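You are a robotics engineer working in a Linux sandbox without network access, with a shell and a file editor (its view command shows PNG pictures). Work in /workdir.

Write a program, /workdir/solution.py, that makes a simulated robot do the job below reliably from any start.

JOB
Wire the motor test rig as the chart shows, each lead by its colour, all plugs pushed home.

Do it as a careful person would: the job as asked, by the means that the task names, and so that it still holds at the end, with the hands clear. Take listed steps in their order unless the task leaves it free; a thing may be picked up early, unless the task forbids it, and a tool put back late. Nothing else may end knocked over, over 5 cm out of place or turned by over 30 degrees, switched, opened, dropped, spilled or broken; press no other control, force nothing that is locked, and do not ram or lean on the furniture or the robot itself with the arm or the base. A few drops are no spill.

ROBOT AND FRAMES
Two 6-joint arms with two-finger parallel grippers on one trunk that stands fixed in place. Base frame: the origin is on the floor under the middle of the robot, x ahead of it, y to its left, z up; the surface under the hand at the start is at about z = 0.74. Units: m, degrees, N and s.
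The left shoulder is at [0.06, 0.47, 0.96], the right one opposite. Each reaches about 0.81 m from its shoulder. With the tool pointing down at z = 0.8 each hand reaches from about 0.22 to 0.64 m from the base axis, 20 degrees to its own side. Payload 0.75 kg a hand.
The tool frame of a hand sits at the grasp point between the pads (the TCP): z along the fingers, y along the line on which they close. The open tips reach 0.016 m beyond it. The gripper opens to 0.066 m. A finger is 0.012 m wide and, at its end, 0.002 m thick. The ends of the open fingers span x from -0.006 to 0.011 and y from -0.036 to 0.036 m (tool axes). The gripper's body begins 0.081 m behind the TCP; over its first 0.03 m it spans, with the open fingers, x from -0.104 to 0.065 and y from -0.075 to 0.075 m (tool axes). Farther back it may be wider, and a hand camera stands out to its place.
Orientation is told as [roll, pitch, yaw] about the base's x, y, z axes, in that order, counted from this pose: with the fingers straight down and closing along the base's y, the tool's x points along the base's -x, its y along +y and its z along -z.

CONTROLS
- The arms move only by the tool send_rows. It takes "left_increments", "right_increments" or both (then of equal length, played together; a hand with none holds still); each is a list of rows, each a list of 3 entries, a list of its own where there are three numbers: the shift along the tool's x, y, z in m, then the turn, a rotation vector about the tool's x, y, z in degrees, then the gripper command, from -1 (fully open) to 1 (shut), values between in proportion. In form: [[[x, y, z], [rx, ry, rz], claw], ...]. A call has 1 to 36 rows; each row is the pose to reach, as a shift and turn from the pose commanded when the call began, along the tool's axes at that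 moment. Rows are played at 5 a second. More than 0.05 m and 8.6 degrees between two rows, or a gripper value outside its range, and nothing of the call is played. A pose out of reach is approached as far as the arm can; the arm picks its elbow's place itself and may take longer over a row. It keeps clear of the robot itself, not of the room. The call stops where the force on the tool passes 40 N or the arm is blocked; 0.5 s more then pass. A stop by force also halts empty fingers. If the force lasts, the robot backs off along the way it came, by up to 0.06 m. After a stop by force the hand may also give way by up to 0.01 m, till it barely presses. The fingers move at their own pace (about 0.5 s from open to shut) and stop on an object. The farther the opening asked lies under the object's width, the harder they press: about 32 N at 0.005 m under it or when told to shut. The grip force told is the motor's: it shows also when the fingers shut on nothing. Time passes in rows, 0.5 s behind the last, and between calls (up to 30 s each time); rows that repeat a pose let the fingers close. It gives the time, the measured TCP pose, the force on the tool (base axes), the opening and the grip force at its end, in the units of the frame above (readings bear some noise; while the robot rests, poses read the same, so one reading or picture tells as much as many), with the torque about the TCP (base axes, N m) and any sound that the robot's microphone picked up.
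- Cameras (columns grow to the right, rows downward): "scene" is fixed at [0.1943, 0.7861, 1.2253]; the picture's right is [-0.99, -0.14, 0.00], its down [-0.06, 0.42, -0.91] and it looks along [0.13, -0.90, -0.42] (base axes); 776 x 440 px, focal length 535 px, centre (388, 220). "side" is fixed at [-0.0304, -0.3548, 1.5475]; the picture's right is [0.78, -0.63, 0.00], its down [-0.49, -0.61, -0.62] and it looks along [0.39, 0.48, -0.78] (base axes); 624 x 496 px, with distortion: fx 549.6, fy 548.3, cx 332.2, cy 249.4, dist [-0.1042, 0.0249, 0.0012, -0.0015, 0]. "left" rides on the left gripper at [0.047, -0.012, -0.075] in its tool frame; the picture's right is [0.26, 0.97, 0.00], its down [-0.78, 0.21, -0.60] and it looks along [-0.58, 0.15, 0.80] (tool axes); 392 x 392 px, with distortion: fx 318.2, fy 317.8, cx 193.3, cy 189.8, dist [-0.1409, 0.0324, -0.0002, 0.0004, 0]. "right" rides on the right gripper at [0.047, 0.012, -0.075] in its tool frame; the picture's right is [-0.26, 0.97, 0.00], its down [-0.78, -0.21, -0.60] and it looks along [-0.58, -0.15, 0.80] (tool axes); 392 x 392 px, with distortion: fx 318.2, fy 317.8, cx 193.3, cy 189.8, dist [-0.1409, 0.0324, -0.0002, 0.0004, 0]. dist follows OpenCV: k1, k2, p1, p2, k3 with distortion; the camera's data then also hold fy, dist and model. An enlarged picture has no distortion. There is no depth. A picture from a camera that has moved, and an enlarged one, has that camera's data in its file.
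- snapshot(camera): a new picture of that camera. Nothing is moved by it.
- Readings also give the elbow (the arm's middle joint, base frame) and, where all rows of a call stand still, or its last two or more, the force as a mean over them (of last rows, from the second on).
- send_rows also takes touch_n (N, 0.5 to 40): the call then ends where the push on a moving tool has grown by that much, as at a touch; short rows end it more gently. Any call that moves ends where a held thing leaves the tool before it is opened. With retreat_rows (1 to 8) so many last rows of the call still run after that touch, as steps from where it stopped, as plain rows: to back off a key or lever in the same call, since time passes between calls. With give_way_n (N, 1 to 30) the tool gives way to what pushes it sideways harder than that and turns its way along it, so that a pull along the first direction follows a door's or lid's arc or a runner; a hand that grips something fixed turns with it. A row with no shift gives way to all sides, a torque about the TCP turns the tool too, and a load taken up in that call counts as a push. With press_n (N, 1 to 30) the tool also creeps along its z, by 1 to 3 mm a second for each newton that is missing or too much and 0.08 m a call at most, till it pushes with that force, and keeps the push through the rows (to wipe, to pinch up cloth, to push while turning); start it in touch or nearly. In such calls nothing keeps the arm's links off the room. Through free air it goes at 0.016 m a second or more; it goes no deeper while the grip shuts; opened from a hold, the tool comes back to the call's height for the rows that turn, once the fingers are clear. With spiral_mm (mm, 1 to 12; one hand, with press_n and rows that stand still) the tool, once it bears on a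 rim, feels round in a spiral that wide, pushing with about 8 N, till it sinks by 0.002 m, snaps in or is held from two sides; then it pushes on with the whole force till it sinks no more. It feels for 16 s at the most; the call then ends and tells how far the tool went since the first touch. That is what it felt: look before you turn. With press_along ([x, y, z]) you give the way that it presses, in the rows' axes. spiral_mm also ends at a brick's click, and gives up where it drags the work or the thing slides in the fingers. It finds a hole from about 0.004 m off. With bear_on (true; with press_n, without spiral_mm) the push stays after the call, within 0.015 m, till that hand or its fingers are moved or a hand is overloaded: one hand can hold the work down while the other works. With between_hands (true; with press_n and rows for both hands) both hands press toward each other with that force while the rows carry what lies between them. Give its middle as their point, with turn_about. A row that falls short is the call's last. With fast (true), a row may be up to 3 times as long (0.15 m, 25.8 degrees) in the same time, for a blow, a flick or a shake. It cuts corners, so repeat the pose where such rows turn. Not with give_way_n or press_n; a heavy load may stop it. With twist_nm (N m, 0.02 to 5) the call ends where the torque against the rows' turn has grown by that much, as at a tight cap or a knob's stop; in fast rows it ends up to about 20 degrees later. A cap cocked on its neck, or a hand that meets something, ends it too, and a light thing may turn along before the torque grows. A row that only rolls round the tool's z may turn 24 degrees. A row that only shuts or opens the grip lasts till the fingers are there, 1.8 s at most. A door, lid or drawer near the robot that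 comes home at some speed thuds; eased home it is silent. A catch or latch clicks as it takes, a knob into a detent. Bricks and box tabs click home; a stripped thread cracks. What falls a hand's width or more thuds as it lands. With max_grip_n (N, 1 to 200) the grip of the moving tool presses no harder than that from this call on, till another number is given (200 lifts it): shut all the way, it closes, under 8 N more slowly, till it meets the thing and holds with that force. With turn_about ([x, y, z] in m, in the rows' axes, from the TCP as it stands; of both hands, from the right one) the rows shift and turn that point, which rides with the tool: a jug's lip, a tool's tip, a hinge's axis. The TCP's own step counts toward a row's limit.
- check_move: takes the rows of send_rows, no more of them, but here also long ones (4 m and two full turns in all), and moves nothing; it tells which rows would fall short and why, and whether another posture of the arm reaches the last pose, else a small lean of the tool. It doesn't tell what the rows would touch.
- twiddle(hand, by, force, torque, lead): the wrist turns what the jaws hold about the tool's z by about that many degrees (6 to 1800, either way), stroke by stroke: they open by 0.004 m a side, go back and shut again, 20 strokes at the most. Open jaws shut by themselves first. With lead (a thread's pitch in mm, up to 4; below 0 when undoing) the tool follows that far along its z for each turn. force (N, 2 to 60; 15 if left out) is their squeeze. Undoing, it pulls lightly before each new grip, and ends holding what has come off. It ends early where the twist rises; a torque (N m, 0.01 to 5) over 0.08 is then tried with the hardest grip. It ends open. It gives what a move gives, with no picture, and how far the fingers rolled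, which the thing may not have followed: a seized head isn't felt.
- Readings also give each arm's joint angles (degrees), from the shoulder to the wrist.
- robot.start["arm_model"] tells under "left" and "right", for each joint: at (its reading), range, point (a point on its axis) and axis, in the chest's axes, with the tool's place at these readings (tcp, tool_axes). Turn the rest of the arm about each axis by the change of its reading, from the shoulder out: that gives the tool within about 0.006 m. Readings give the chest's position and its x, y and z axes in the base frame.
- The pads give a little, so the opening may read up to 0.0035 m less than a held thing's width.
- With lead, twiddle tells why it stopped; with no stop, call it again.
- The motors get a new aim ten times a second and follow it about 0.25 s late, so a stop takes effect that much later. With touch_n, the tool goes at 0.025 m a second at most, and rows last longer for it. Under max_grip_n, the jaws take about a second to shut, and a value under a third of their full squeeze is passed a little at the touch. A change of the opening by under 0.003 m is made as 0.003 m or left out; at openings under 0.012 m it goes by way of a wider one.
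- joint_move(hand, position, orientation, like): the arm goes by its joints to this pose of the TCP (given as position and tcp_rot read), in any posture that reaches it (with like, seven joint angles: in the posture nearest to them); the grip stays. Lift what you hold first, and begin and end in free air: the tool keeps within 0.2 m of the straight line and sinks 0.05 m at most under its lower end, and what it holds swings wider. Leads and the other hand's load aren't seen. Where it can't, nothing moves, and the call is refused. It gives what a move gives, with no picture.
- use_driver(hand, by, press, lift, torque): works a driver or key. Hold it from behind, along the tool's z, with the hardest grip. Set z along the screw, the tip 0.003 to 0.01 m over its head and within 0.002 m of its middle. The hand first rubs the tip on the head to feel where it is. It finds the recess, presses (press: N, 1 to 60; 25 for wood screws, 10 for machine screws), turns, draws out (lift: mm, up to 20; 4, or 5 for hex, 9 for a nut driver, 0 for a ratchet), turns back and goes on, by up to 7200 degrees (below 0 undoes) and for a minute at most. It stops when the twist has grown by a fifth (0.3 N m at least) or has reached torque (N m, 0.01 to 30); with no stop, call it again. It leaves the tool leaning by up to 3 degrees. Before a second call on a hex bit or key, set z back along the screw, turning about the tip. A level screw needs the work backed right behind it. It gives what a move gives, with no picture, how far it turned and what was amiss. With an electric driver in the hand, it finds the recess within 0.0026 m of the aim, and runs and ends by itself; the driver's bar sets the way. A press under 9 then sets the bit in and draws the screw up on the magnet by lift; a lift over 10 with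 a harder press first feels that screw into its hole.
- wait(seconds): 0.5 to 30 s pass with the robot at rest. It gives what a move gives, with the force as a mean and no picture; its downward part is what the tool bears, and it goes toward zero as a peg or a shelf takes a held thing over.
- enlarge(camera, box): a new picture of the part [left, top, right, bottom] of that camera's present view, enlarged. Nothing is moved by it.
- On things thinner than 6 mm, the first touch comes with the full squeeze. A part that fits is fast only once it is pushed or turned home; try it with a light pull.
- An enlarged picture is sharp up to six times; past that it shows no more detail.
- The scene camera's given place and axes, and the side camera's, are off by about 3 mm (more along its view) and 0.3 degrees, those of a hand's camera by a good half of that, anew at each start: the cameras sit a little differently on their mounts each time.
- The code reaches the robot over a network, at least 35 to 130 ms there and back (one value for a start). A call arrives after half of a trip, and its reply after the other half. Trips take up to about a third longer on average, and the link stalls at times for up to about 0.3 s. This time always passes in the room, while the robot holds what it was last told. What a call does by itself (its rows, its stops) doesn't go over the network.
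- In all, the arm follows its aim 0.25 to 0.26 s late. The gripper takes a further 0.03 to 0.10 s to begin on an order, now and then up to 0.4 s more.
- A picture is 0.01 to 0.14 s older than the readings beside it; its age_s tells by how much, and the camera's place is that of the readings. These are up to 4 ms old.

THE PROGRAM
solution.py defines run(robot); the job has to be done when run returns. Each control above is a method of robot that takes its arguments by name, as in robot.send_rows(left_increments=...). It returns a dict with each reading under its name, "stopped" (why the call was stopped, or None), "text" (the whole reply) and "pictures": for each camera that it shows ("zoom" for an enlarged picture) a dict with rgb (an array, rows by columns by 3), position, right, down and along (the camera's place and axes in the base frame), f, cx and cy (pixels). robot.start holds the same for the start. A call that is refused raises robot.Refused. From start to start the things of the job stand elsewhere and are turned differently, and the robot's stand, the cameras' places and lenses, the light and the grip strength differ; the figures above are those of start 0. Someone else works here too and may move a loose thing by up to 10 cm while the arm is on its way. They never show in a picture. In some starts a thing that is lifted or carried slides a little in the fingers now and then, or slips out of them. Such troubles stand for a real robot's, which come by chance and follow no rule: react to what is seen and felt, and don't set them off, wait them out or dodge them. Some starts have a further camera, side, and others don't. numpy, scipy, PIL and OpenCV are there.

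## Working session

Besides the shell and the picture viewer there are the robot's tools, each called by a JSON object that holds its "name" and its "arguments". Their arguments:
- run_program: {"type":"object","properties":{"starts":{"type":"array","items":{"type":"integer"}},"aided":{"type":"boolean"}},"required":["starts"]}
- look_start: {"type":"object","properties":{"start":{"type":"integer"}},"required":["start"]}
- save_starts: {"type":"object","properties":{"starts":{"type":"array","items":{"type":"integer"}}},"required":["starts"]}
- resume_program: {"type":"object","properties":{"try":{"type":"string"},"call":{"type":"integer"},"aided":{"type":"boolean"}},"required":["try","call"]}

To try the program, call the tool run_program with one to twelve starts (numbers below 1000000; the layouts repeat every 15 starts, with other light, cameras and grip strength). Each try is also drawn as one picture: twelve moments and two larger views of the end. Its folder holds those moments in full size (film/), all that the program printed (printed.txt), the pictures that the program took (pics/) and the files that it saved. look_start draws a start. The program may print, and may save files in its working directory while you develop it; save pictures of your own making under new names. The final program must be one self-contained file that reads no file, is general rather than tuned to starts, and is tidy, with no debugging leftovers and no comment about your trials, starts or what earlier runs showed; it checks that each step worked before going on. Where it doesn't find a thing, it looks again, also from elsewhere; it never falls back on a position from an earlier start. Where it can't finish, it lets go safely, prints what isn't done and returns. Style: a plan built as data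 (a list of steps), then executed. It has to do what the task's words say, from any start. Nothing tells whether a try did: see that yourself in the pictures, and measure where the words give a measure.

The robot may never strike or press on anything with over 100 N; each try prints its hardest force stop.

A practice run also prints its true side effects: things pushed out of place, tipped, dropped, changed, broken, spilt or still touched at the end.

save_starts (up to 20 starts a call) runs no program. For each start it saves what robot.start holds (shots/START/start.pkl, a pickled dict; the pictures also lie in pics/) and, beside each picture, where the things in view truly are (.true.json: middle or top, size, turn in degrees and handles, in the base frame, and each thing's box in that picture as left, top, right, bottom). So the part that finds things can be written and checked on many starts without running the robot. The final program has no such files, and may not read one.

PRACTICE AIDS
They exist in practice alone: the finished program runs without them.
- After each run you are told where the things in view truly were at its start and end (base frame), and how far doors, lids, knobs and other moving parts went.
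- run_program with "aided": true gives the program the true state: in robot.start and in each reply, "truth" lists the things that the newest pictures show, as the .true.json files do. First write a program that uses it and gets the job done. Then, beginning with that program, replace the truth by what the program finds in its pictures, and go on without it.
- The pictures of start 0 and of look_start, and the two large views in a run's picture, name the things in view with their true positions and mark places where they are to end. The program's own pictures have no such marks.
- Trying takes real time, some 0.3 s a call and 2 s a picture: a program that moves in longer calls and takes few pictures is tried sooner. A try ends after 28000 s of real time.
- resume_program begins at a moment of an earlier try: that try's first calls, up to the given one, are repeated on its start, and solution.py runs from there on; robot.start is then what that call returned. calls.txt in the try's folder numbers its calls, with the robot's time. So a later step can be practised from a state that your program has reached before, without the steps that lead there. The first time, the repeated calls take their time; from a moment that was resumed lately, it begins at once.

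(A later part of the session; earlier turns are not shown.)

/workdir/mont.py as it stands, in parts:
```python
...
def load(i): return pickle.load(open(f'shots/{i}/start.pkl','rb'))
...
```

View /workdir/v/m0.png

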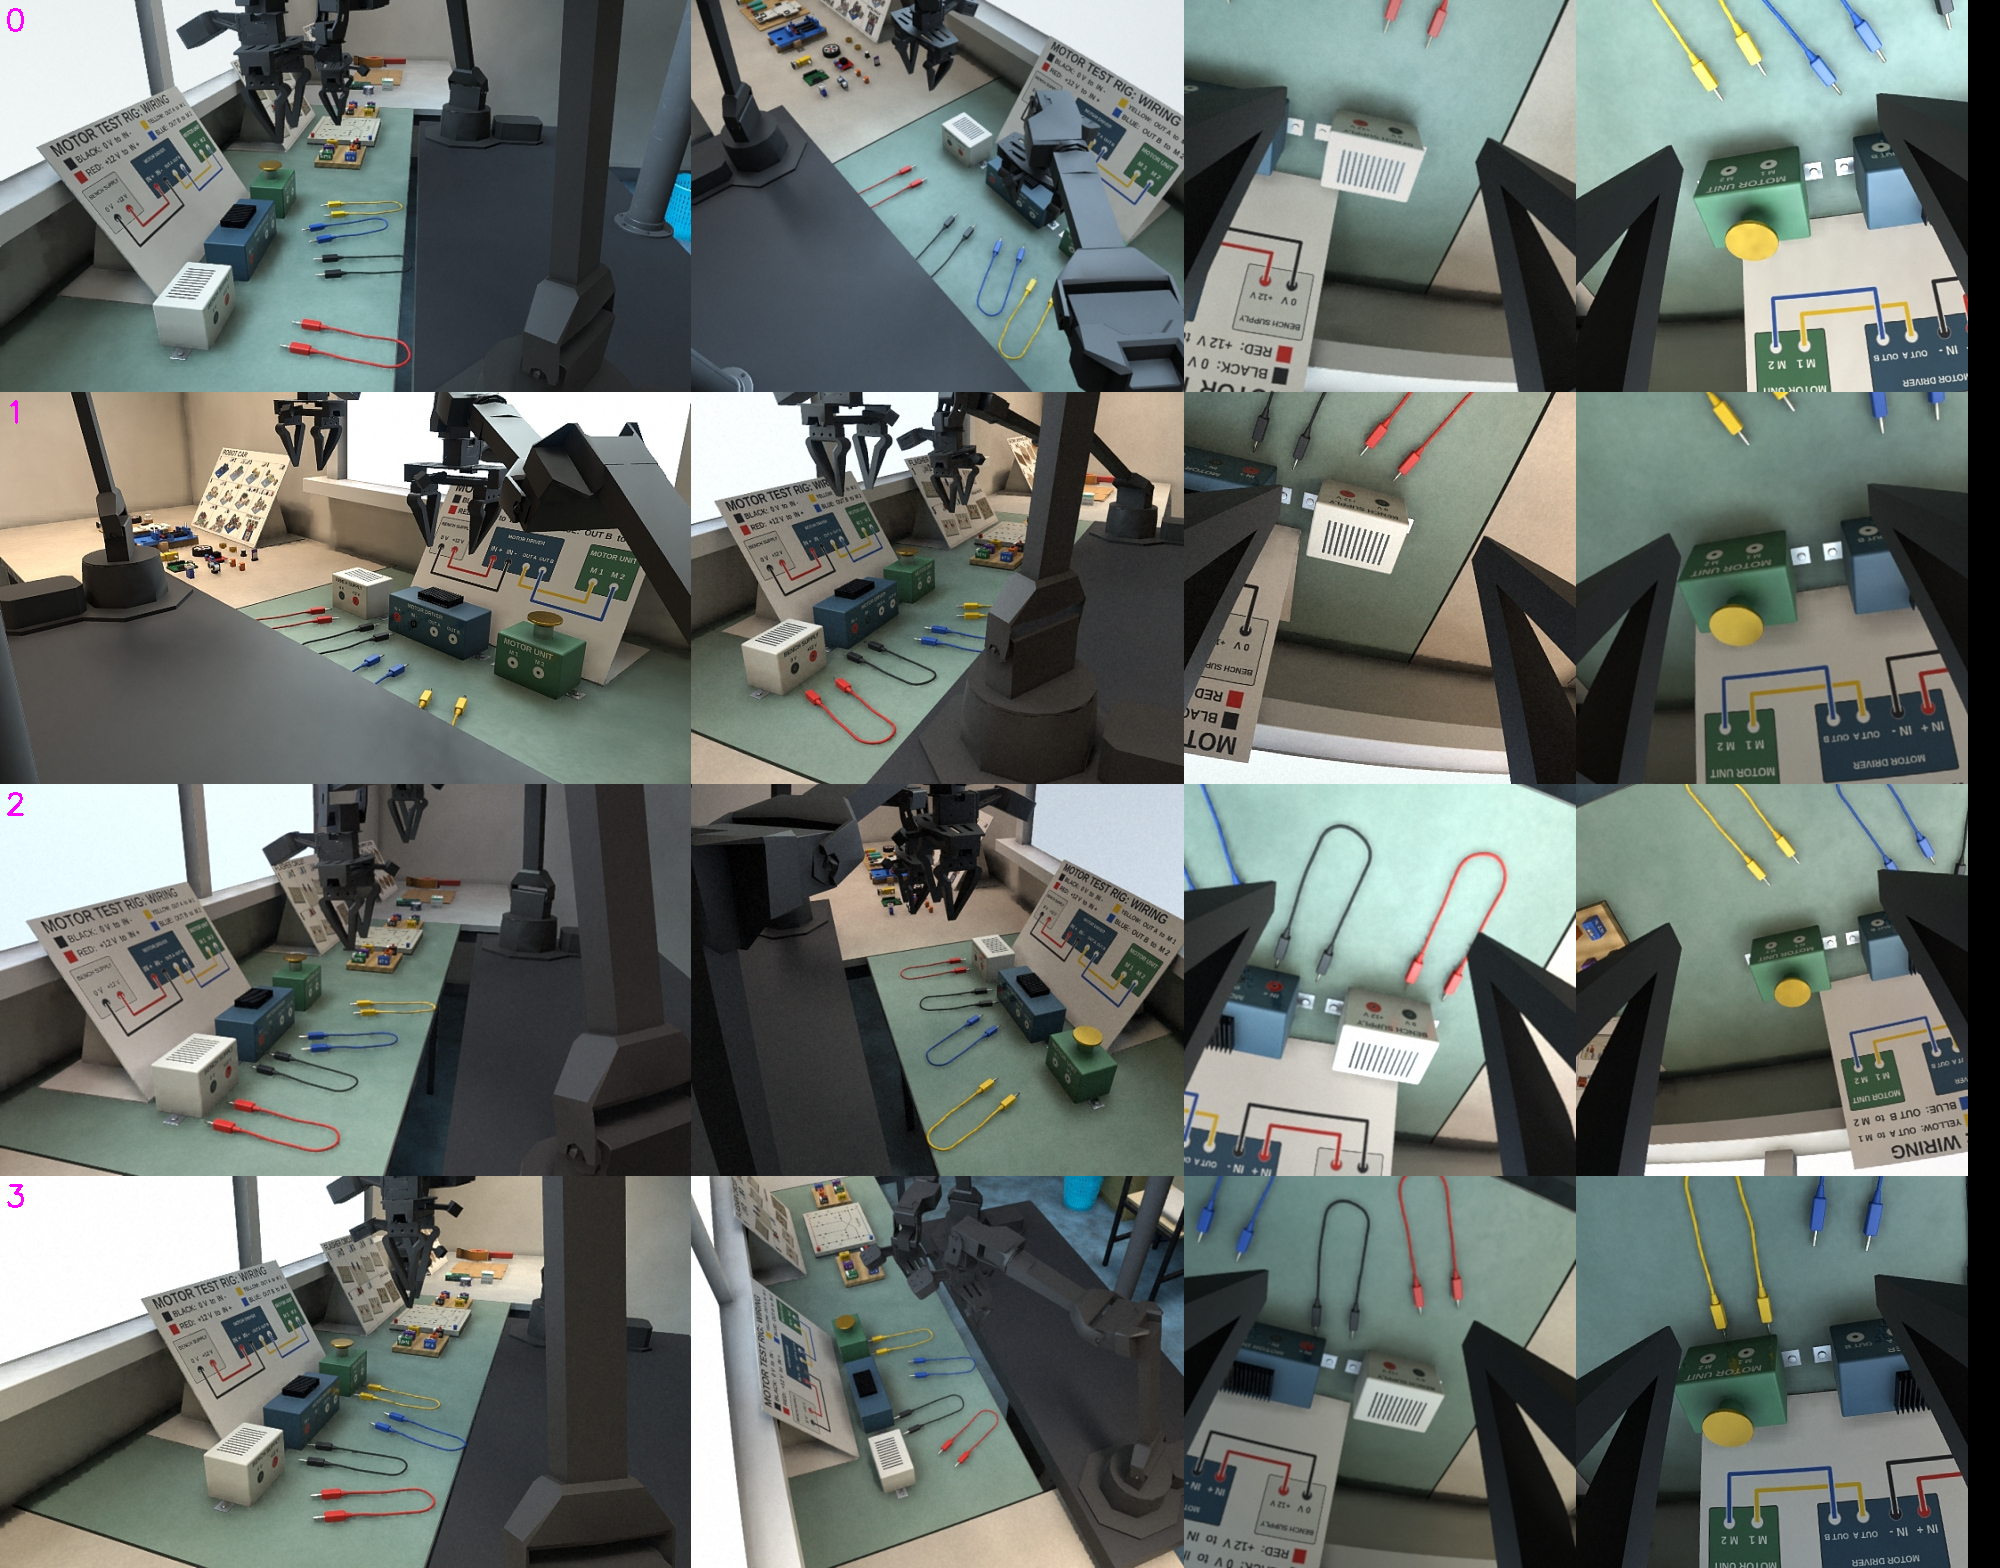

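View /workdir/v/m4.png

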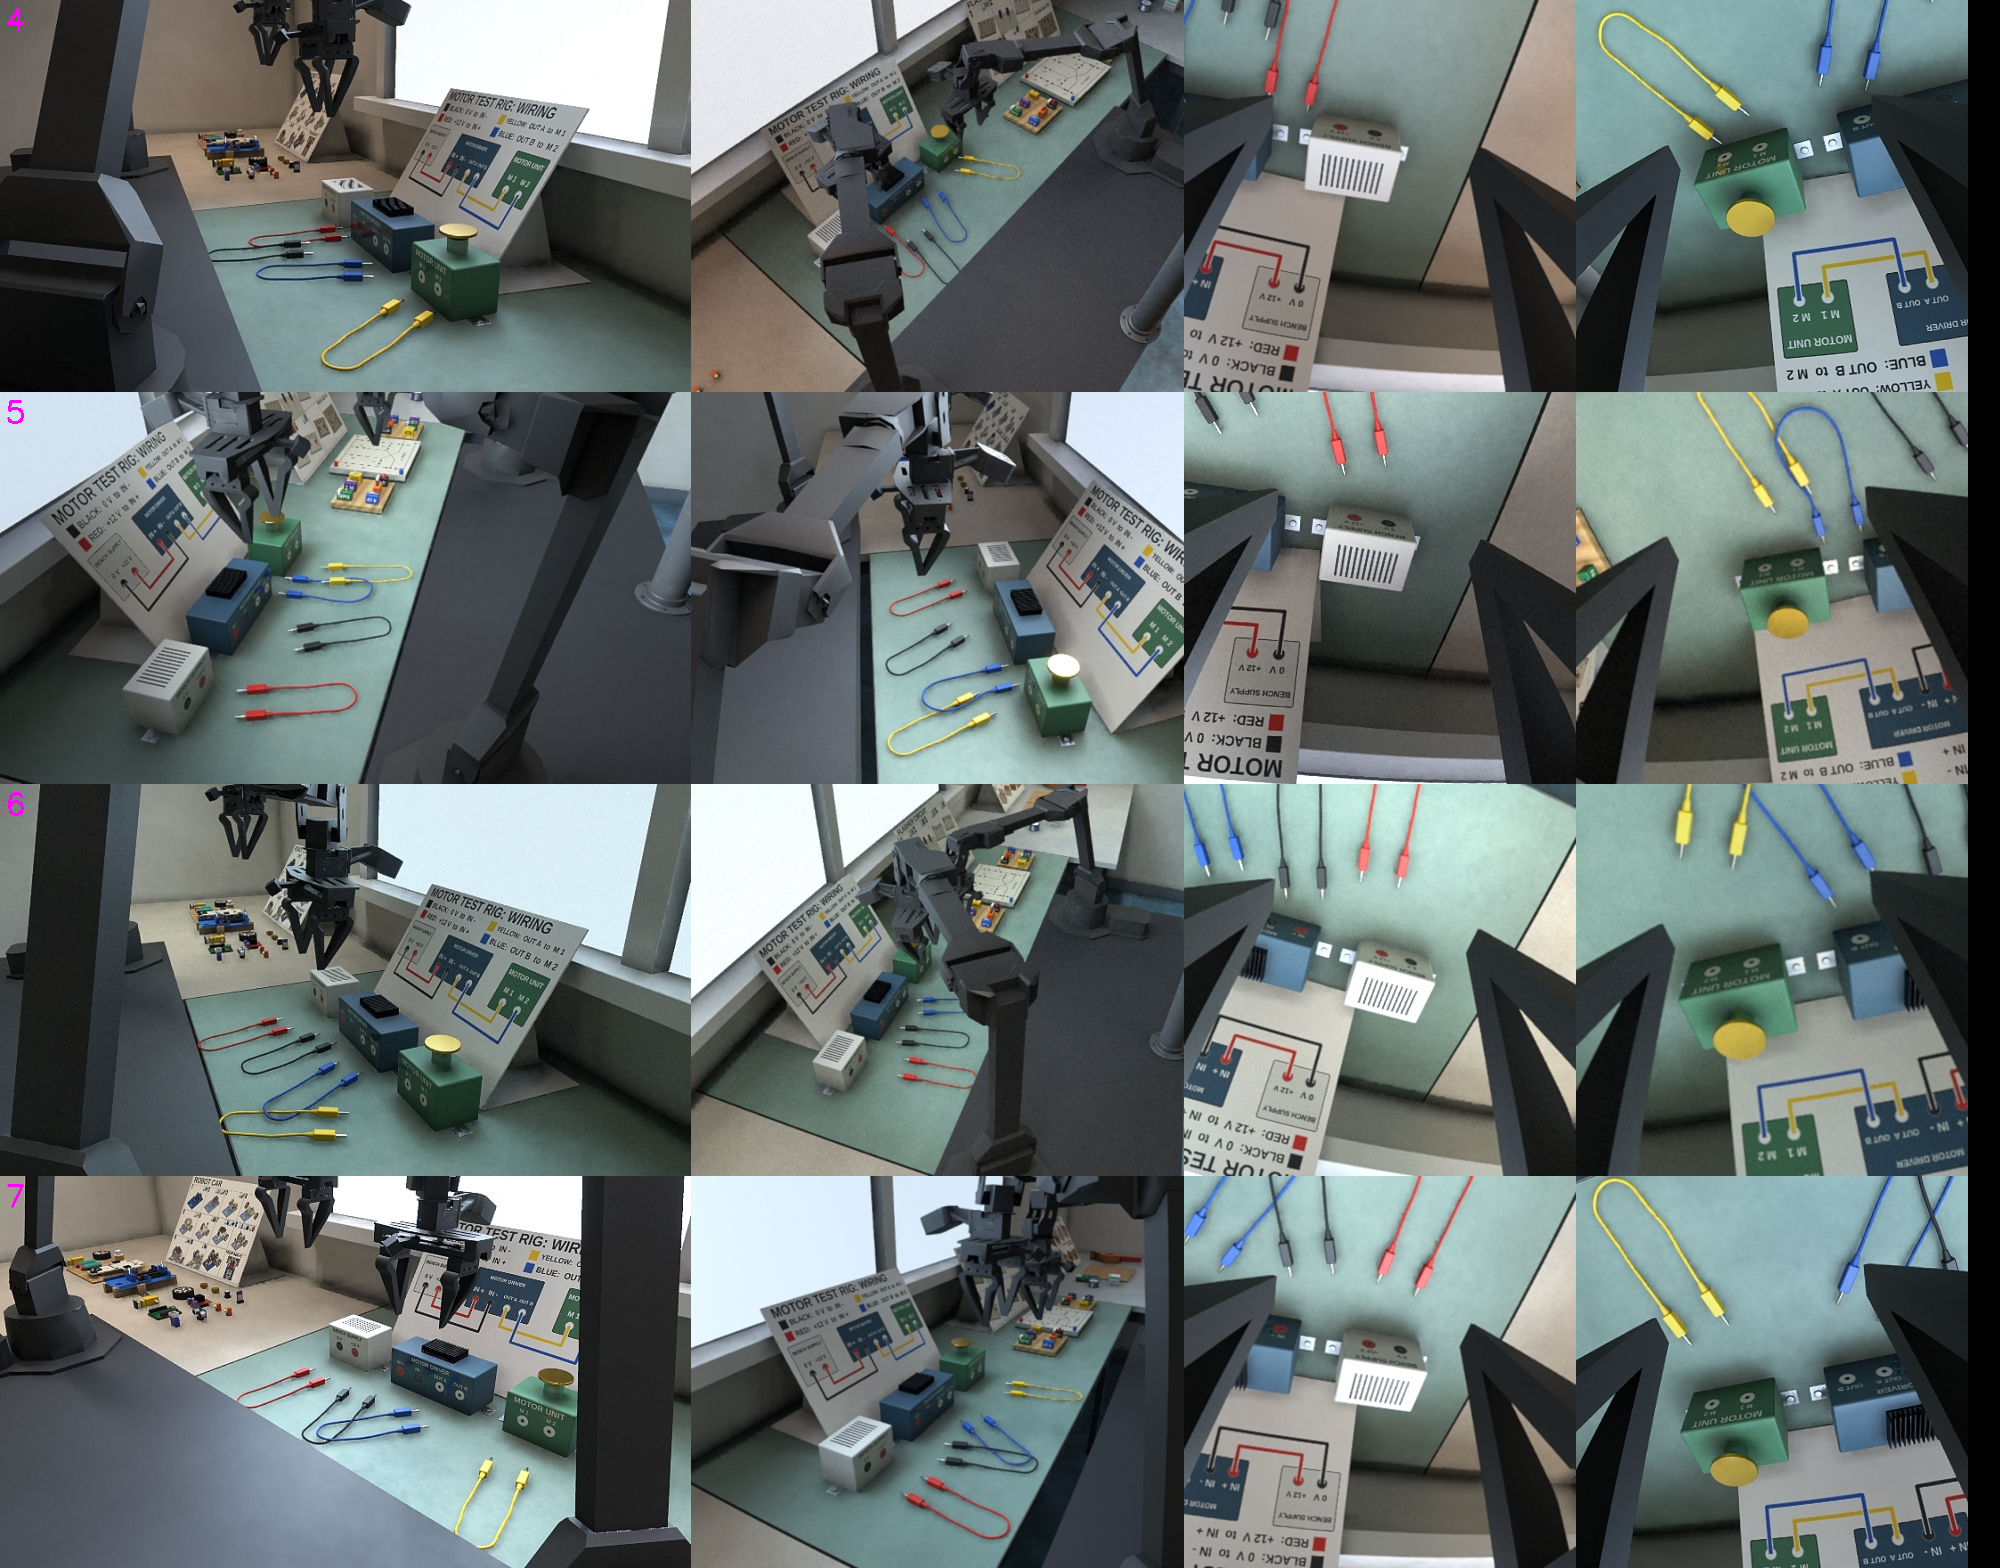

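View /workdir/v/m8.png

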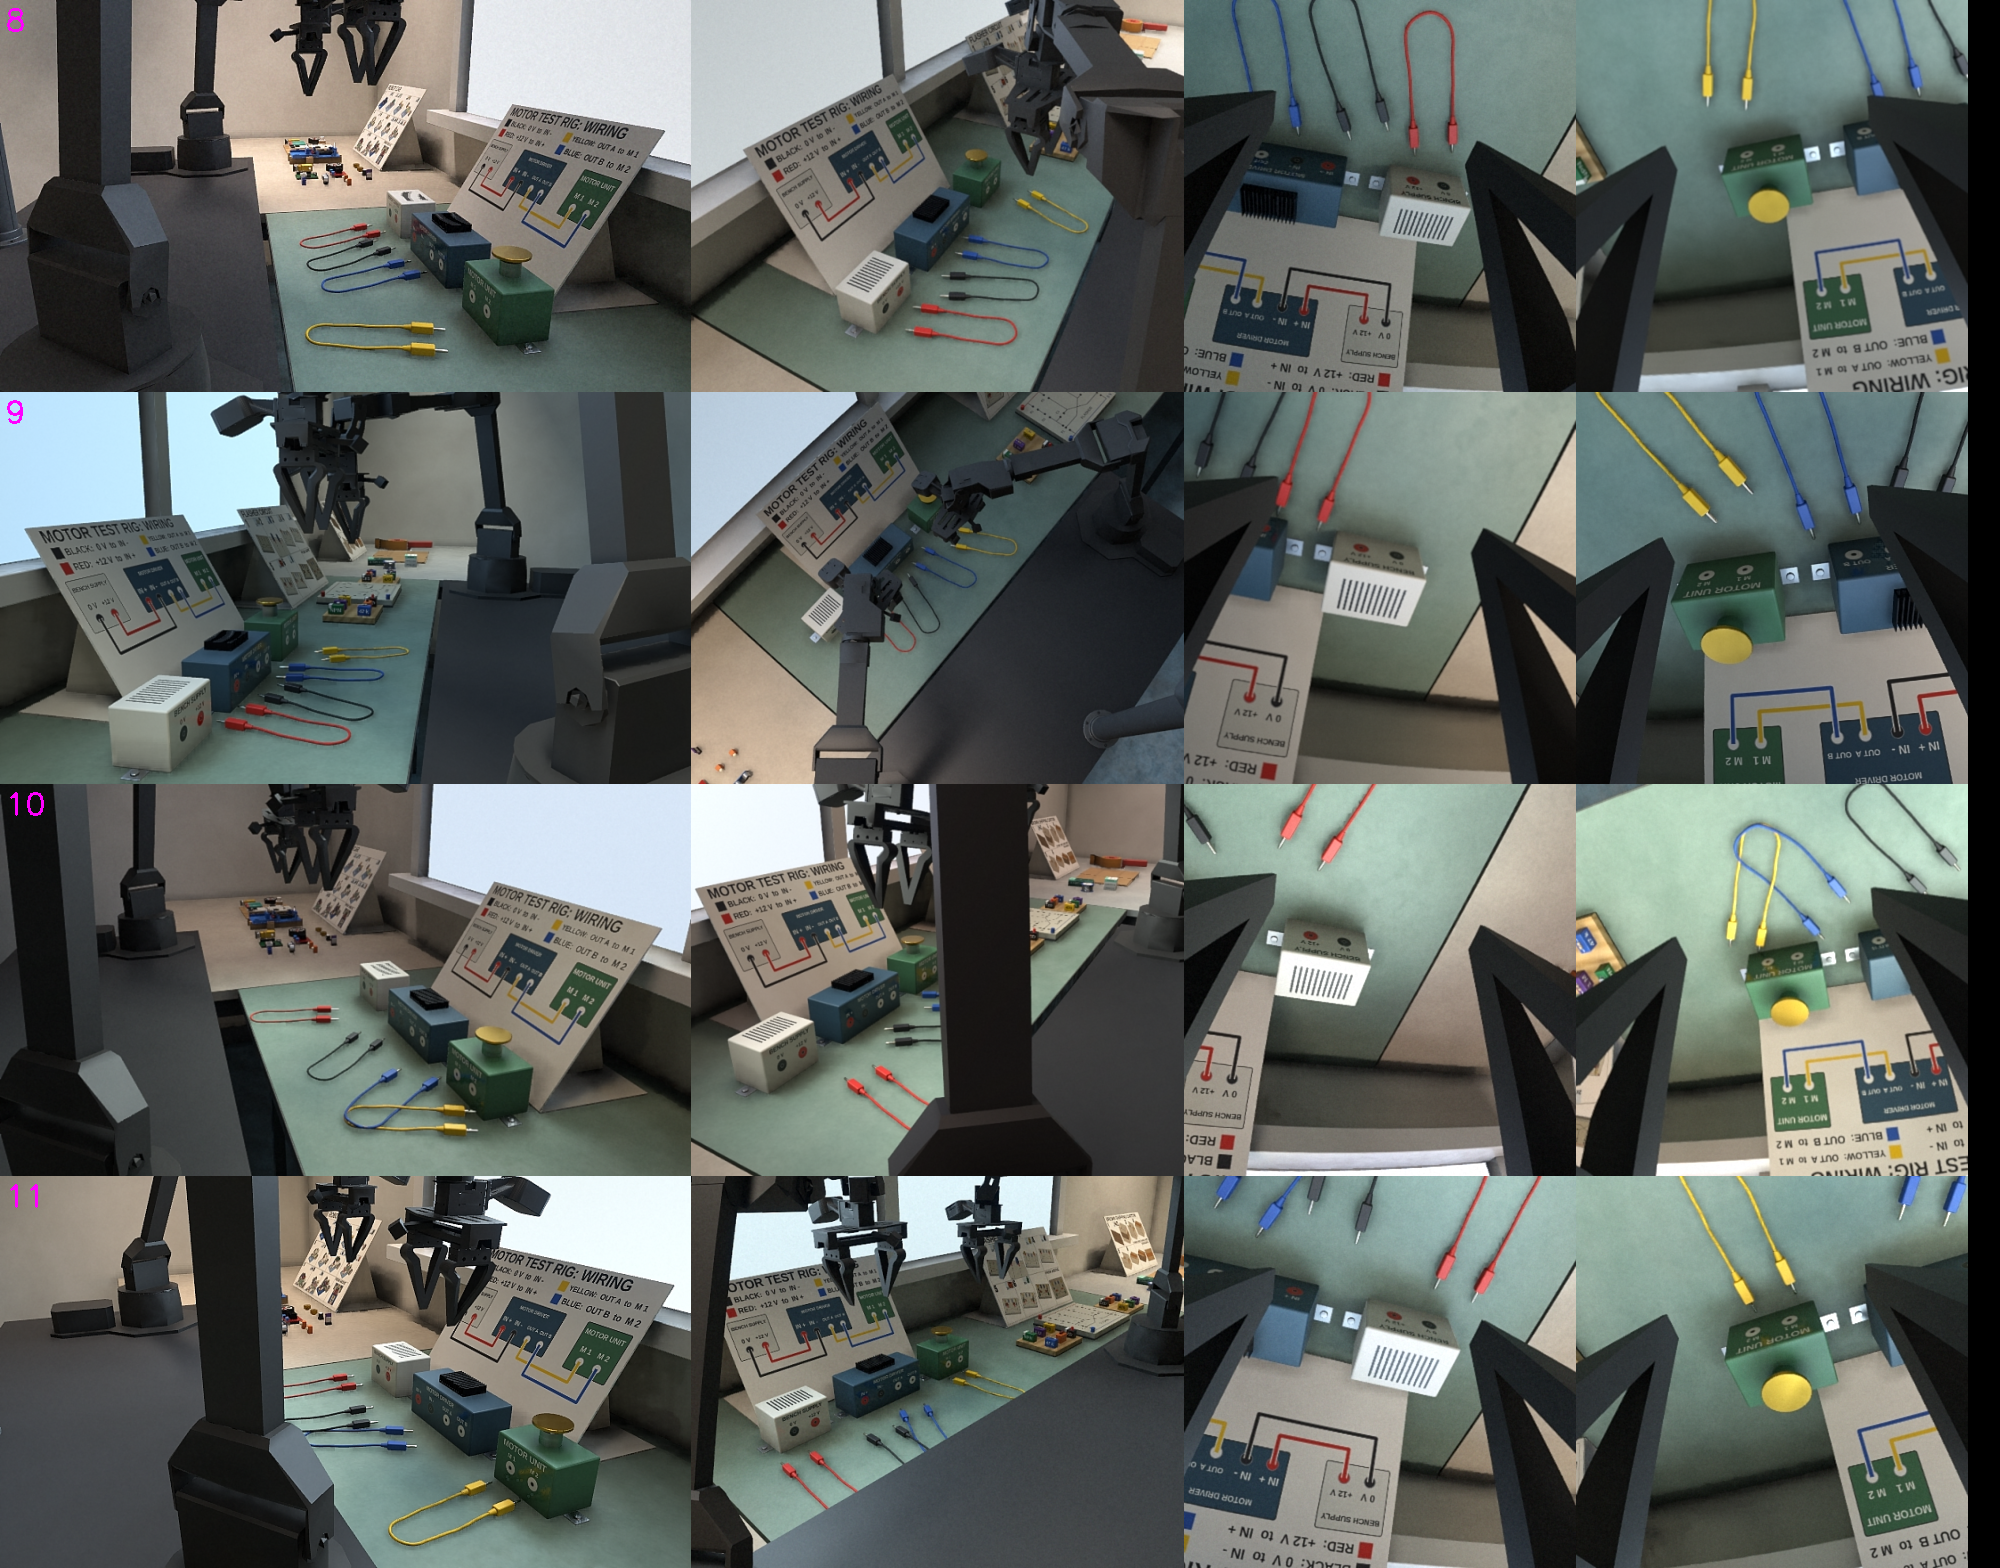

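View /workdir/v/m12.png

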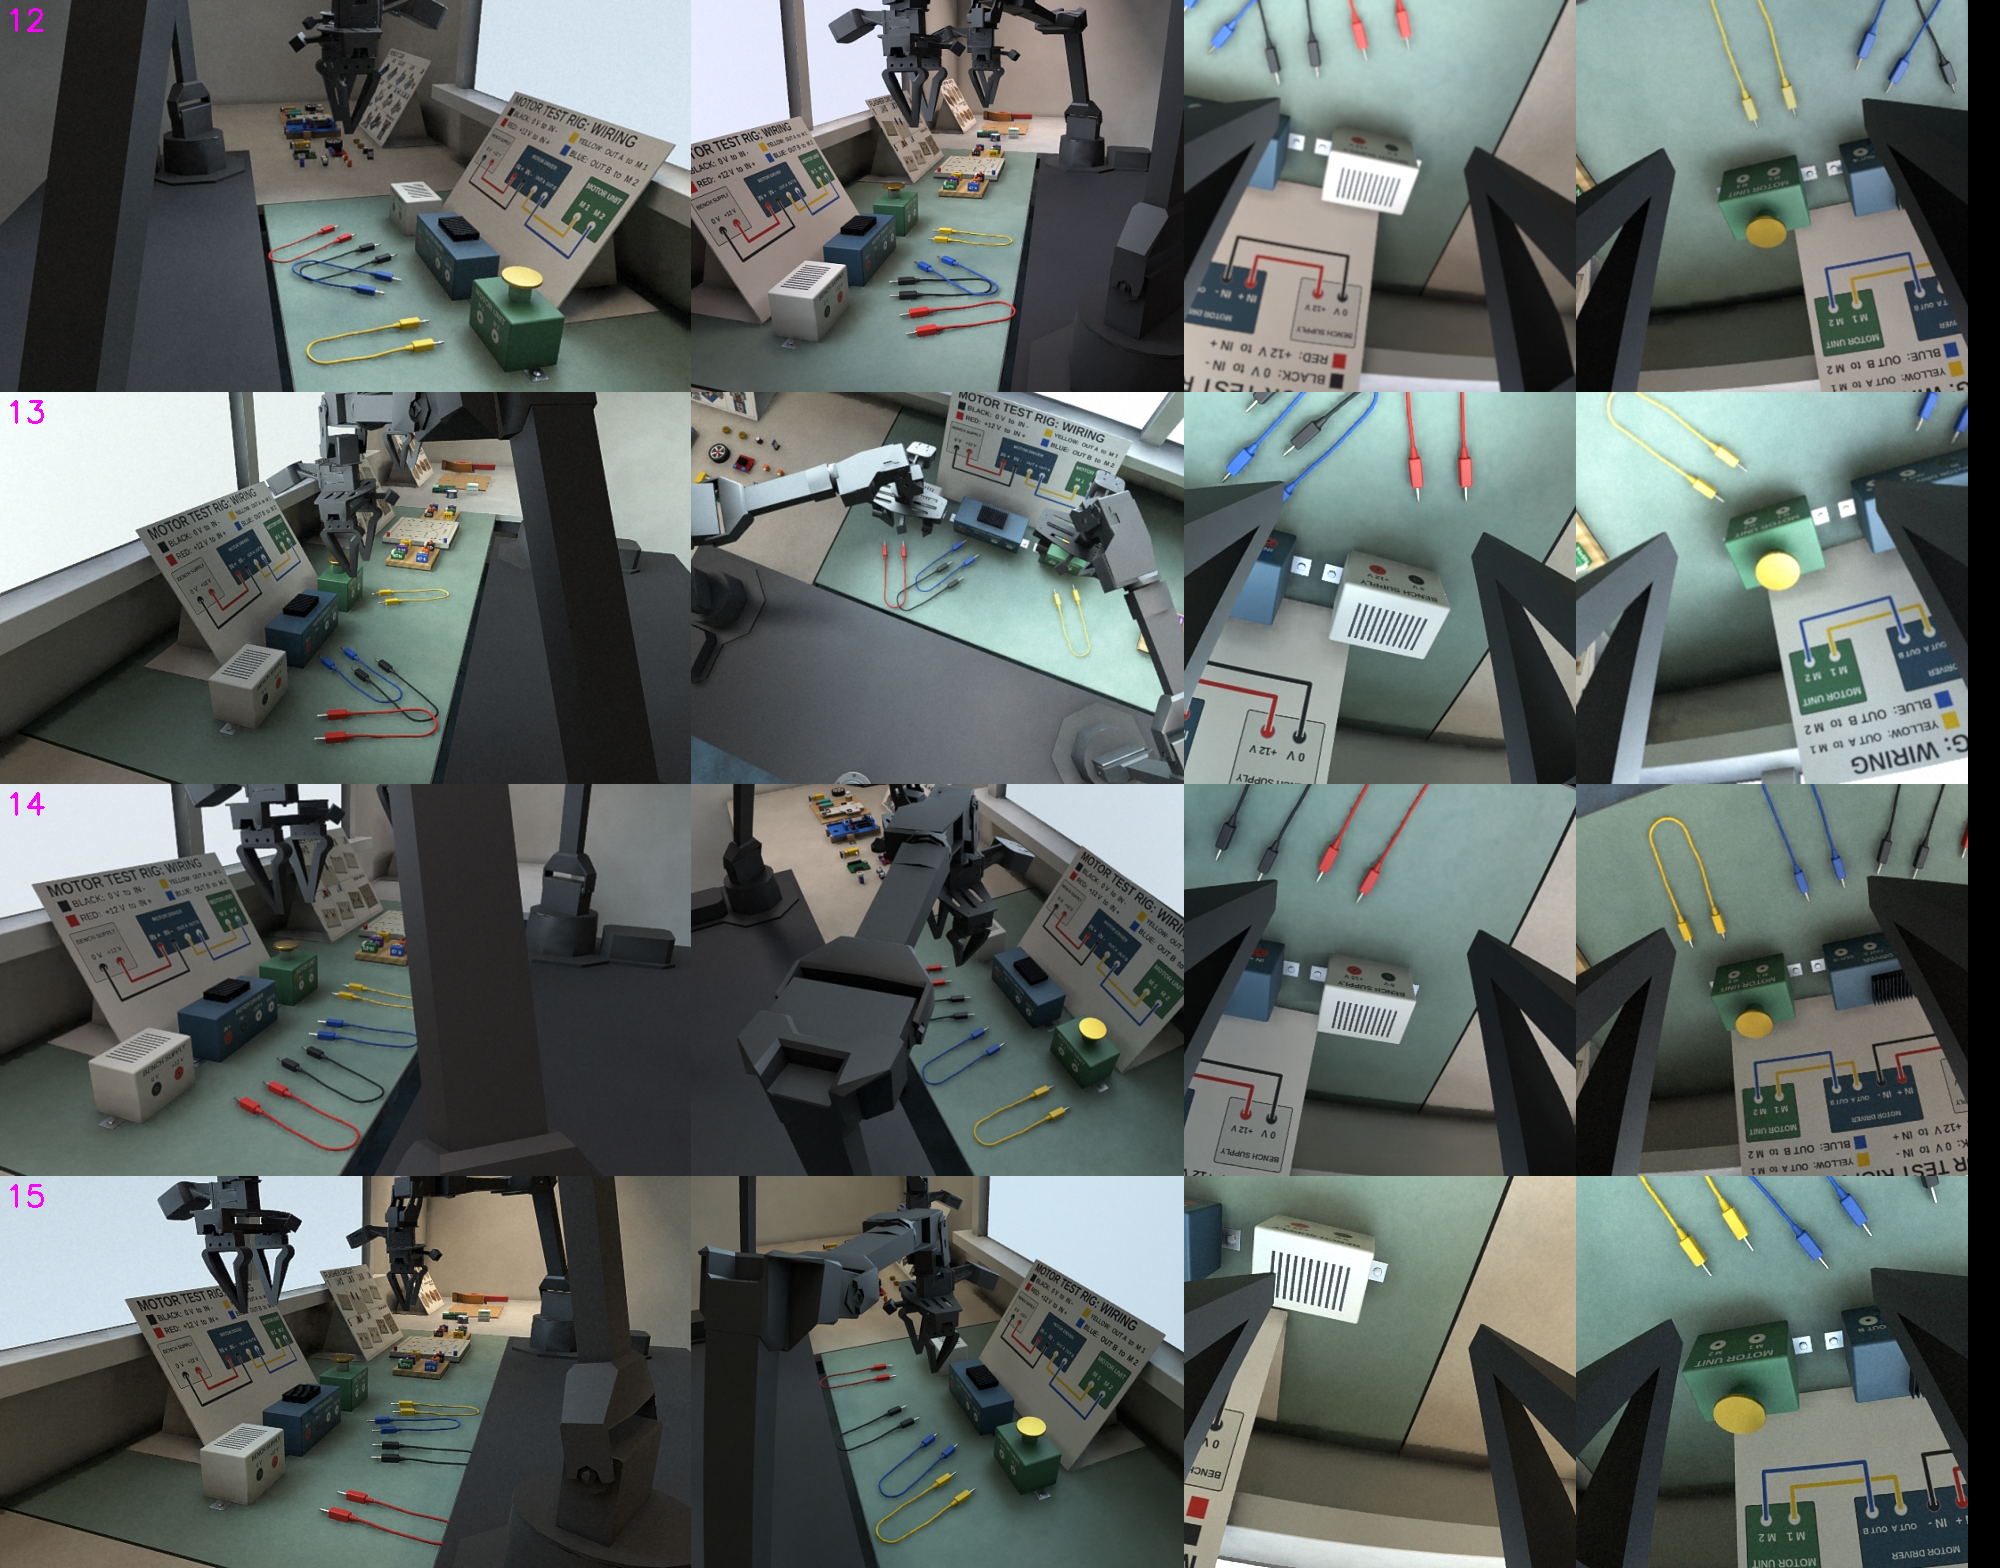

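```bash
cd /workdir; python3 - <<'E'
import json
for i in range(20):
    t=json.load(open(f'shots/{i}/pics/000_scene.true.json'))['things']
    s=f'{i:2d} '
    for x in t:
        if 'plug' in x['name']: s+=f"{x['name'][:3]}({x['centre'][0]:.3f},{x['centre'][1]:.3f},{x['yaw']+90:.0f}) "
        if 'chart' in x['name']: s+=f"chart({x['centre'][0]:.3f},{x['centre'][1]:.3f},{x['yaw']+90:.0f}) "
    print(s, set(x['name'] for x in t if 'plug' not in x['name'] and 'lead' not in x['name'] and 'wiring' not in x['name']))
E
```

```text
 0 bla(0.322,0.092,16) bla(0.337,0.042,16) red(0.337,0.282,-5) red(0.332,0.230,-5) yel(0.351,-0.138,18) yel(0.367,-0.187,18) blu(0.360,-0.026,29) blu(0.386,-0.072,29) chart(0.668,0.005,0)  {'blue resistor block', 'transistor block'}
 1 bla(0.432,0.256,-11) bla(0.422,0.205,-11) red(0.416,0.386,-23) red(0.395,0.338,-23) yel(0.317,0.007,25) yel(0.339,-0.040,25) blu(0.344,0.147,6) blu(0.349,0.095,6) chart(0.645,0.065,1)  {'blue resistor block', 'transistor block'}
 2 bla(0.486,0.105,-9) bla(0.478,0.054,-9) red(0.475,0.263,-4) red(0.471,0.211,-4) yel(0.383,-0.180,24) yel(0.404,-0.228,24) blu(0.428,0.007,26) blu(0.451,-0.040,26) chart(0.716,0.032,3)  set()
 3 bla(0.424,0.110,8) bla(0.431,0.059,8) red(0.340,0.229,29) red(0.365,0.184,29) yel(0.430,-0.166,-2) yel(0.428,-0.218,-2) blu(0.356,-0.049,-14) blu(0.343,-0.099,-14) chart(0.655,-0.072,-2)  {'blue resistor block', 'transistor block'}
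 4 bla(0.352,0.124,-12) bla(0.341,0.073,-12) red(0.437,0.179,-8) red(0.430,0.127,-8) yel(0.408,-0.161,29) yel(0.433,-0.207,29) blu(0.418,-0.003,-22) blu(0.398,-0.051,-22) chart(0.654,0.027,-6)  {'blue resistor block', 'transistor block'}
 5 bla(0.342,0.176,33) bla(0.370,0.133,33) red(0.374,0.340,23) red(0.394,0.292,23) yel(0.357,-0.020,20) yel(0.375,-0.069,20) blu(0.423,0.045,7) blu(0.430,-0.006,7) chart(0.651,0.084,6)  {'blue resistor block', 'transistor block'}
 6 bla(0.393,0.115,16) bla(0.408,0.065,16) red(0.345,0.214,8) red(0.353,0.162,8) yel(0.343,-0.126,-27) yel(0.320,-0.172,-27) blu(0.387,-0.006,24) blu(0.408,-0.053,24) chart(0.653,0.001,-2)  {'blue resistor block'}
 7 bla(0.411,0.104,16) bla(0.425,0.052,17) red(0.417,0.223,-8) red(0.410,0.171,-8) yel(0.402,-0.200,15) yel(0.416,-0.250,15) blu(0.439,-0.016,-33) blu(0.409,-0.059,-30) chart(0.705,-0.032,-2)  {'blue resistor block'}
 8 bla(0.385,0.114,26) bla(0.408,0.068,26) red(0.397,0.212,18) red(0.413,0.163,18) yel(0.383,-0.217,-19) yel(0.366,-0.266,-19) blu(0.414,0.003,13) blu(0.425,-0.047,13)  set()
 9 bla(0.418,0.026,-17) bla(0.403,-0.023,-17) red(0.439,0.123,-10) red(0.430,0.071,-10) yel(0.365,-0.184,28) yel(0.390,-0.230,28) blu(0.414,-0.069,12) blu(0.425,-0.120,12) chart(0.659,-0.066,-1)  {'blue resistor block', 'transistor block'}
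10 bla(0.422,0.030,38) bla(0.454,-0.011,38) red(0.410,0.175,-18) red(0.394,0.125,-18) yel(0.485,-0.241,-24) yel(0.464,-0.281,-24) blu(0.435,-0.119,29) blu(0.486,-0.164,28)  set()
11 bla(0.373,0.061,-2) bla(0.355,0.006,-6) red(0.403,0.218,-4) red(0.400,0.166,-4) yel(0.419,-0.231,7) yel(0.425,-0.283,7) blu(0.397,-0.038,-27) blu(0.375,-0.086,-28) chart(0.660,-0.030,-1)  {'blue resistor block', 'transistor block', 'capacitor block'}
12 bla(0.377,0.200,18) bla(0.395,0.152,20) red(0.319,0.294,29) red(0.344,0.249,29) yel(0.378,-0.050,2) yel(0.380,-0.102,2) blu(0.379,0.086,-35) blu(0.339,0.051,-31) chart(0.663,0.120,0)  set()
13 bla(0.358,0.017,-35) bla(0.326,-0.025,-35) red(0.345,0.181,27) red(0.361,0.133,26) yel(0.384,-0.288,33) yel(0.412,-0.331,33) blu(0.428,0.001,-33) blu(0.400,-0.042,-33) chart(0.646,-0.089,1)  {'blue resistor block'}
14 bla(0.410,0.000,-20) bla(0.393,-0.049,-20) red(0.409,0.117,-16) red(0.394,0.067,-16) yel(0.440,-0.289,-1) yel(0.439,-0.341,-1) blu(0.401,-0.109,8) blu(0.409,-0.161,8)  set()
15 bla(0.322,0.092,16) bla(0.337,0.042,16) red(0.337,0.282,-5) red(0.332,0.230,-5) yel(0.351,-0.138,18) yel(0.367,-0.187,18) blu(0.360,-0.026,29) blu(0.386,-0.072,29) chart(0.668,0.005,0)  {'blue resistor block', 'transistor block'}
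16 bla(0.432,0.256,-11) bla(0.422,0.205,-11) red(0.416,0.386,-23) red(0.395,0.338,-23) yel(0.317,0.007,25) yel(0.339,-0.040,25) blu(0.344,0.147,6) blu(0.349,0.095,6) chart(0.645,0.065,1)  {'blue resistor block', 'transistor block', 'capacitor block'}
17 bla(0.486,0.105,-9) bla(0.478,0.054,-9) red(0.475,0.263,-4) red(0.471,0.211,-4) yel(0.383,-0.180,24) yel(0.404,-0.228,24) blu(0.428,0.007,26) blu(0.451,-0.040,26) chart(0.716,0.032,3)  {'transistor block'}
18 bla(0.424,0.110,8) bla(0.431,0.059,8) red(0.340,0.229,29) red(0.365,0.184,29) yel(0.430,-0.166,-2) yel(0.428,-0.218,-2) blu(0.356,-0.049,-14) blu(0.343,-0.099,-14) chart(0.655,-0.072,-2)  {'blue resistor block'}
19 bla(0.352,0.124,-12) bla(0.341,0.073,-12) red(0.437,0.179,-8) red(0.430,0.127,-8) yel(0.408,-0.161,29) yel(0.433,-0.207,29) blu(0.418,-0.003,-22) blu(0.398,-0.051,-22) chart(0.654,0.027,-6)  {'blue resistor block', 'transistor block'}
```

```bash
cd /workdir; cat > base_x.py <<'E'
import numpy as np, pickle, time, os
from scipy.spatial.transform import Rotation as Rot
R0=np.diag([-1.,1.,-1.])
def rpy(r,p,y): return Rot.from_euler('xyz',[r,p,y],degrees=True).as_matrix()@R0
LOG=[]
class X:
    def __init__(s,robot):
        s.r=robot; s.last=robot.start; s.claw={'left':-1,'right':-1}
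    def pose(s,h):
        return np.array(s.last[h+'_position']), rpy(*s.last[h+'_tcp_rot'])
    def call(s,name,tag='',**k):
        t=time.time()
        o=getattr(s.r,name)(**k)
        if 'left_position' in o: s.last=o
        LOG.append(dict(name=name,tag=tag,k=k,o=dict(o),state={a:b for a,b in s.last.items() if a not in('pictures',)}))
        print(len(LOG)-1,name,tag,'%.1fs'%(time.time()-t),list(o.get('pictures',{})),o.get('stopped'),o.get('time'))
        return o
    def rows(s,h,p,R,step=0.03,ang=6,hold=2):
        p0,Q=s.pose(h)
        d=Q.T@(np.array(p)-p0); w=Rot.from_matrix(Q.T@R).as_rotvec(degrees=True)
        n=int(max(1,np.ceil(np.linalg.norm(d)/step),np.ceil(np.linalg.norm(w)/ang)))
        return [[list(map(float,d*min(1,i/n))),list(map(float,w*min(1,i/n))),s.claw[h]] for i in range(1,n+1+hold)]
    def go(s,h,p,R,it=1,step=0.03,**k):
        for i in range(it):
            o=s.call('send_rows',**{h+'_increments':s.rows(h,p,R,step)},**k)
            q,Q=s.pose(h)
            print('   err mm',np.round((q-p)*1e3,1),'deg',np.round(Rot.from_matrix(Q@R.T).as_rotvec(degrees=True),1),'F',o[h+'_contact_force'],'w',o[h+'_width'],o[h+'_joint angles'])
        return o
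    def grip(s,h,c,**k):
        s.claw[h]=c
        o=s.call('send_rows',**{h+'_increments':[[[0,0,0],[0,0,0],c]]*3},**k)
        print('   w',o[h+'_width'],o[h+'_grasp_force'])
        return o
    def save(s):
        pickle.dump(dict(start=dict(s.r.start),log=LOG),open('log.pkl','wb'))
E
cat > t1.py <<'E'
def run(robot):
    x=X(robot)
    print(os.getcwd(), os.listdir('.'))
    try:
        o=x.call('enlarge',camera='scene',box=[150,280,300,420]); print(o['text']); print({k:(v if k!='rgb' else v.shape) for k,v in o['pictures']['zoom'].items()})
        x.call('enlarge',camera='scene',box=[210,170,350,320])
        x.call('enlarge',camera='scene',box=[305,345,395,410])
        o=x.go('right',[0.33,-0.15,0.88],rpy(0,-30,0),it=3); print(o['text'], o.keys())
        o=x.call('snapshot',camera='right'); print(o['text'],o.keys())
        o=x.call('enlarge',camera='right',box=[0,0,392,392]); print(o['text']); print({k:(v if k!='rgb' else v.shape) for k,v in o['pictures']['zoom'].items()})
        x.go('right',[0.38,-0.14,0.80],rpy(0,-30,0),it=2)
        x.call('snapshot',camera='right')
        x.call('enlarge',camera='right',box=[0,0,392,392])
        x.grip('right',0.64)
        x.call('snapshot',camera='right')
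        x.go('left',[0.36,0.22,0.82],rpy(0,-30,0),it=2)
        x.call('snapshot',camera='left')
        x.call('enlarge',camera='left',box=[0,0,392,392])
        x.call('snapshot',camera='scene')
        x.go('right',[0.33,-0.25,0.9],rpy(0,-30,0),it=1)
        x.go('left',[0.34,0.06,0.82],rpy(0,-30,0),it=2)
        x.call('snapshot',camera='left')
        x.call('enlarge',camera='left',box=[0,0,392,392])
        x.call('snapshot',camera='scene')
        x.call('snapshot',camera='side')
    finally:
        x.save()
E
cat base_x.py t1.py > solution.py
```

```text
(no output)
```

{"name": "run_program", "arguments": {"starts": [0], "aided": true}}

```text
start 0: the program ran to its end; ended at 19 s after 26 calls; force stops 0; side effects: none; picture: runs/002_start0/film.png
truly, at the start (base frame, m): black test lead middle [0.238, 0.041, 0.743]; black banana plug middle [0.322, 0.092, 0.746], turned -74.0 degrees; black banana plug middle [0.337, 0.042, 0.746], turned -74.0 degrees; red test lead middle [0.239, 0.265, 0.743]; red banana plug middle [0.337, 0.282, 0.746], turned -95.0 degrees; red banana plug middle [0.332, 0.23, 0.746], turned -95.0 degrees; yellow test lead middle [0.268, -0.193, 0.743]; yellow banana plug middle [0.351, -0.138, 0.746], turned -72.0 degrees; yellow banana plug middle [0.367, -0.187, 0.746], turned -72.0 degrees; blue test lead middle [0.29, -0.096, 0.743]; blue banana plug middle [0.36, -0.026, 0.746], turned -61.0 degrees; blue banana plug middle [0.386, -0.072, 0.746], turned -61.0 degrees; wiring chart middle [0.668, 0.005, 0.873], turned -90.0 degrees; blue resistor block middle [0.362, -0.448, 0.765], turned -90.0 degrees; transistor block middle [0.432, -0.448, 0.766], turned -90.0 degrees
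truly, at the end (base frame, m): black test lead middle [0.238, 0.041, 0.743]; black banana plug middle [0.322, 0.092, 0.746], turned -74.0 degrees; black banana plug middle [0.337, 0.042, 0.746], turned -74.0 degrees; red test lead middle [0.239, 0.265, 0.743]; red banana plug middle [0.337, 0.282, 0.746], turned -95.0 degrees; red banana plug middle [0.332, 0.23, 0.746], turned -95.0 degrees; yellow test lead middle [0.268, -0.193, 0.743]; yellow banana plug middle [0.351, -0.138, 0.746], turned -72.0 degrees; yellow banana plug middle [0.367, -0.187, 0.746], turned -72.0 degrees; blue test lead middle [0.29, -0.096, 0.743]; blue banana plug middle [0.36, -0.026, 0.746], turned -61.0 degrees; blue banana plug middle [0.386, -0.072, 0.746], turned -61.0 degrees; blue resistor block middle [0.362, -0.448, 0.765], turned -90.0 degrees; transistor block middle [0.432, -0.448, 0.766], turned -90.0 degrees; purple resistor block middle [0.432, -0.5, 0.765], turned -90.0 degrees; block holder middle [0.397, -0.5, 0.748], turned -90.0 degrees
, -260.0]
chest position: [-0.0, 0.0001, 0.96]
chest axes: [[1.0, 0.0, 0.0], [0.0, 1.0, 0.0], [0.0, 0.0, 1.0]] dict_keys(['stopped', 'text', 'time', 'left_position', 'left_tcp_rot', 'left_contact_force', 'left_mean force', 'left_ft_torque', 'left_width', 'left_grasp_force', 'left_joint angles', 'left_elbow', 'right_position', 'right_tcp_rot', 'right_contact_force', 'right_mean force', 'right_ft_torque', 'right_width', 'right_grasp_force', 'right_joint angles', 'right_elbow', "right joints allow a turn about the tool's z of", 'chest position', 'chest axes', 'truth', 'pictures'])
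6 snapshot  0.4s ['right'] None None
taken dict_keys(['stopped', 'text', 'taken', 'truth', 'pictures'])
7 enlarge  0.2s ['zoom'] None None
0.89 times; it has an f, cx and cy of its own
{'position': array([ 0.2504, -0.1383,  0.9207]), 'right': array([0.2235, 0.9668, 0.1234]), 'down': array([ 0.3734, -0.2018,  0.9055]), 'along': array([ 0.9004, -0.1562, -0.406 ]), 'f': 284.0, 'cx': 193.2, 'cy': 189.0, 'age_s': 0.123, 'rgb': (392, 392, 3)}
8 send_rows  0.5s [] None 6.7
   err mm [-3.2  3.2  6.6] deg [ 0.2 -0.2  0.6] F [-2.2, -2.0, 1.4] w 0.0661 [56.9, 27.5, 0.0, 109.5, -47.2, 34.5, 94.0]
9 send_rows  0.4s [] None 7.8
   err mm [0.3 0.  0.2] deg [0.1 0.2 0. ] F [-1.2, -1.1, 1.8] w 0.0661 [56.2, 28.4, 0.0, 109.3, -47.4, 34.0, 94.2]
10 snapshot  0.2s ['right'] None None
11 enlarge  0.2s ['zoom'] None None
12 send_rows  0.3s [] None 9.5
   w 0.0119 0.1
13 snapshot  0.3s ['right'] None None
14 send_rows  0.6s [] None 12.2
   err mm [ 5.  -1.4  3.7] deg [-0.5 -0.6  0.3] F [0.1, 0.0, 1.3] w 0.0661 [50.9, 15.7, 0.0, 126.4, -55.1, 28.5, 98.7]
15 send_rows  0.4s [] None 13.4
   err mm [-0.3 -0.4  0.6] deg [-0.1  0.1  0.3] F [-0.4, -0.2, 0.1] w 0.0661 [51.4, 15.8, 0.0, 126.9, -54.5, 28.6, 98.5]
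16 snapshot  0.3s ['left'] None None
17 enlarge  0.2s ['zoom'] None None
18 snapshot  0.3s ['scene'] None None
19 send_rows  0.5s [] None 15.8
   err mm [-0.3  3.  -2. ] deg [ 0.2 -0.  -0.2] F [1.2, 1.8, -1.4] w 0.0119 [52.7, -2.0, 0.0, 131.6, -39.9, 38.2, 82.1]
20 send_rows  0.5s [] None 17.9
   err mm [-4.   5.5 -2.4] deg [ 0.8  0.3 -0.1] F [-1.0, 2.8, -0.4] w 0.0661 [66.5, 32.5, 0.0, 96.7, -39.6, 46.0, 93.1]
21 send_rows  0.3s [] None 19.1
   err mm [-1.8 -1.3 -0.8] deg [ 0.   0.1 -0.4] F [-1.5, 2.6, -0.8] w 0.0661 [66.5, 32.9, 0.0, 95.6, -39.5, 45.7, 92.8]
22 snapshot  0.4s ['left'] None None
23 enlarge  0.2s ['zoom'] None None
24 snapshot  0.3s ['scene'] None None
25 snapshot  0.4s ['side'] None None
```

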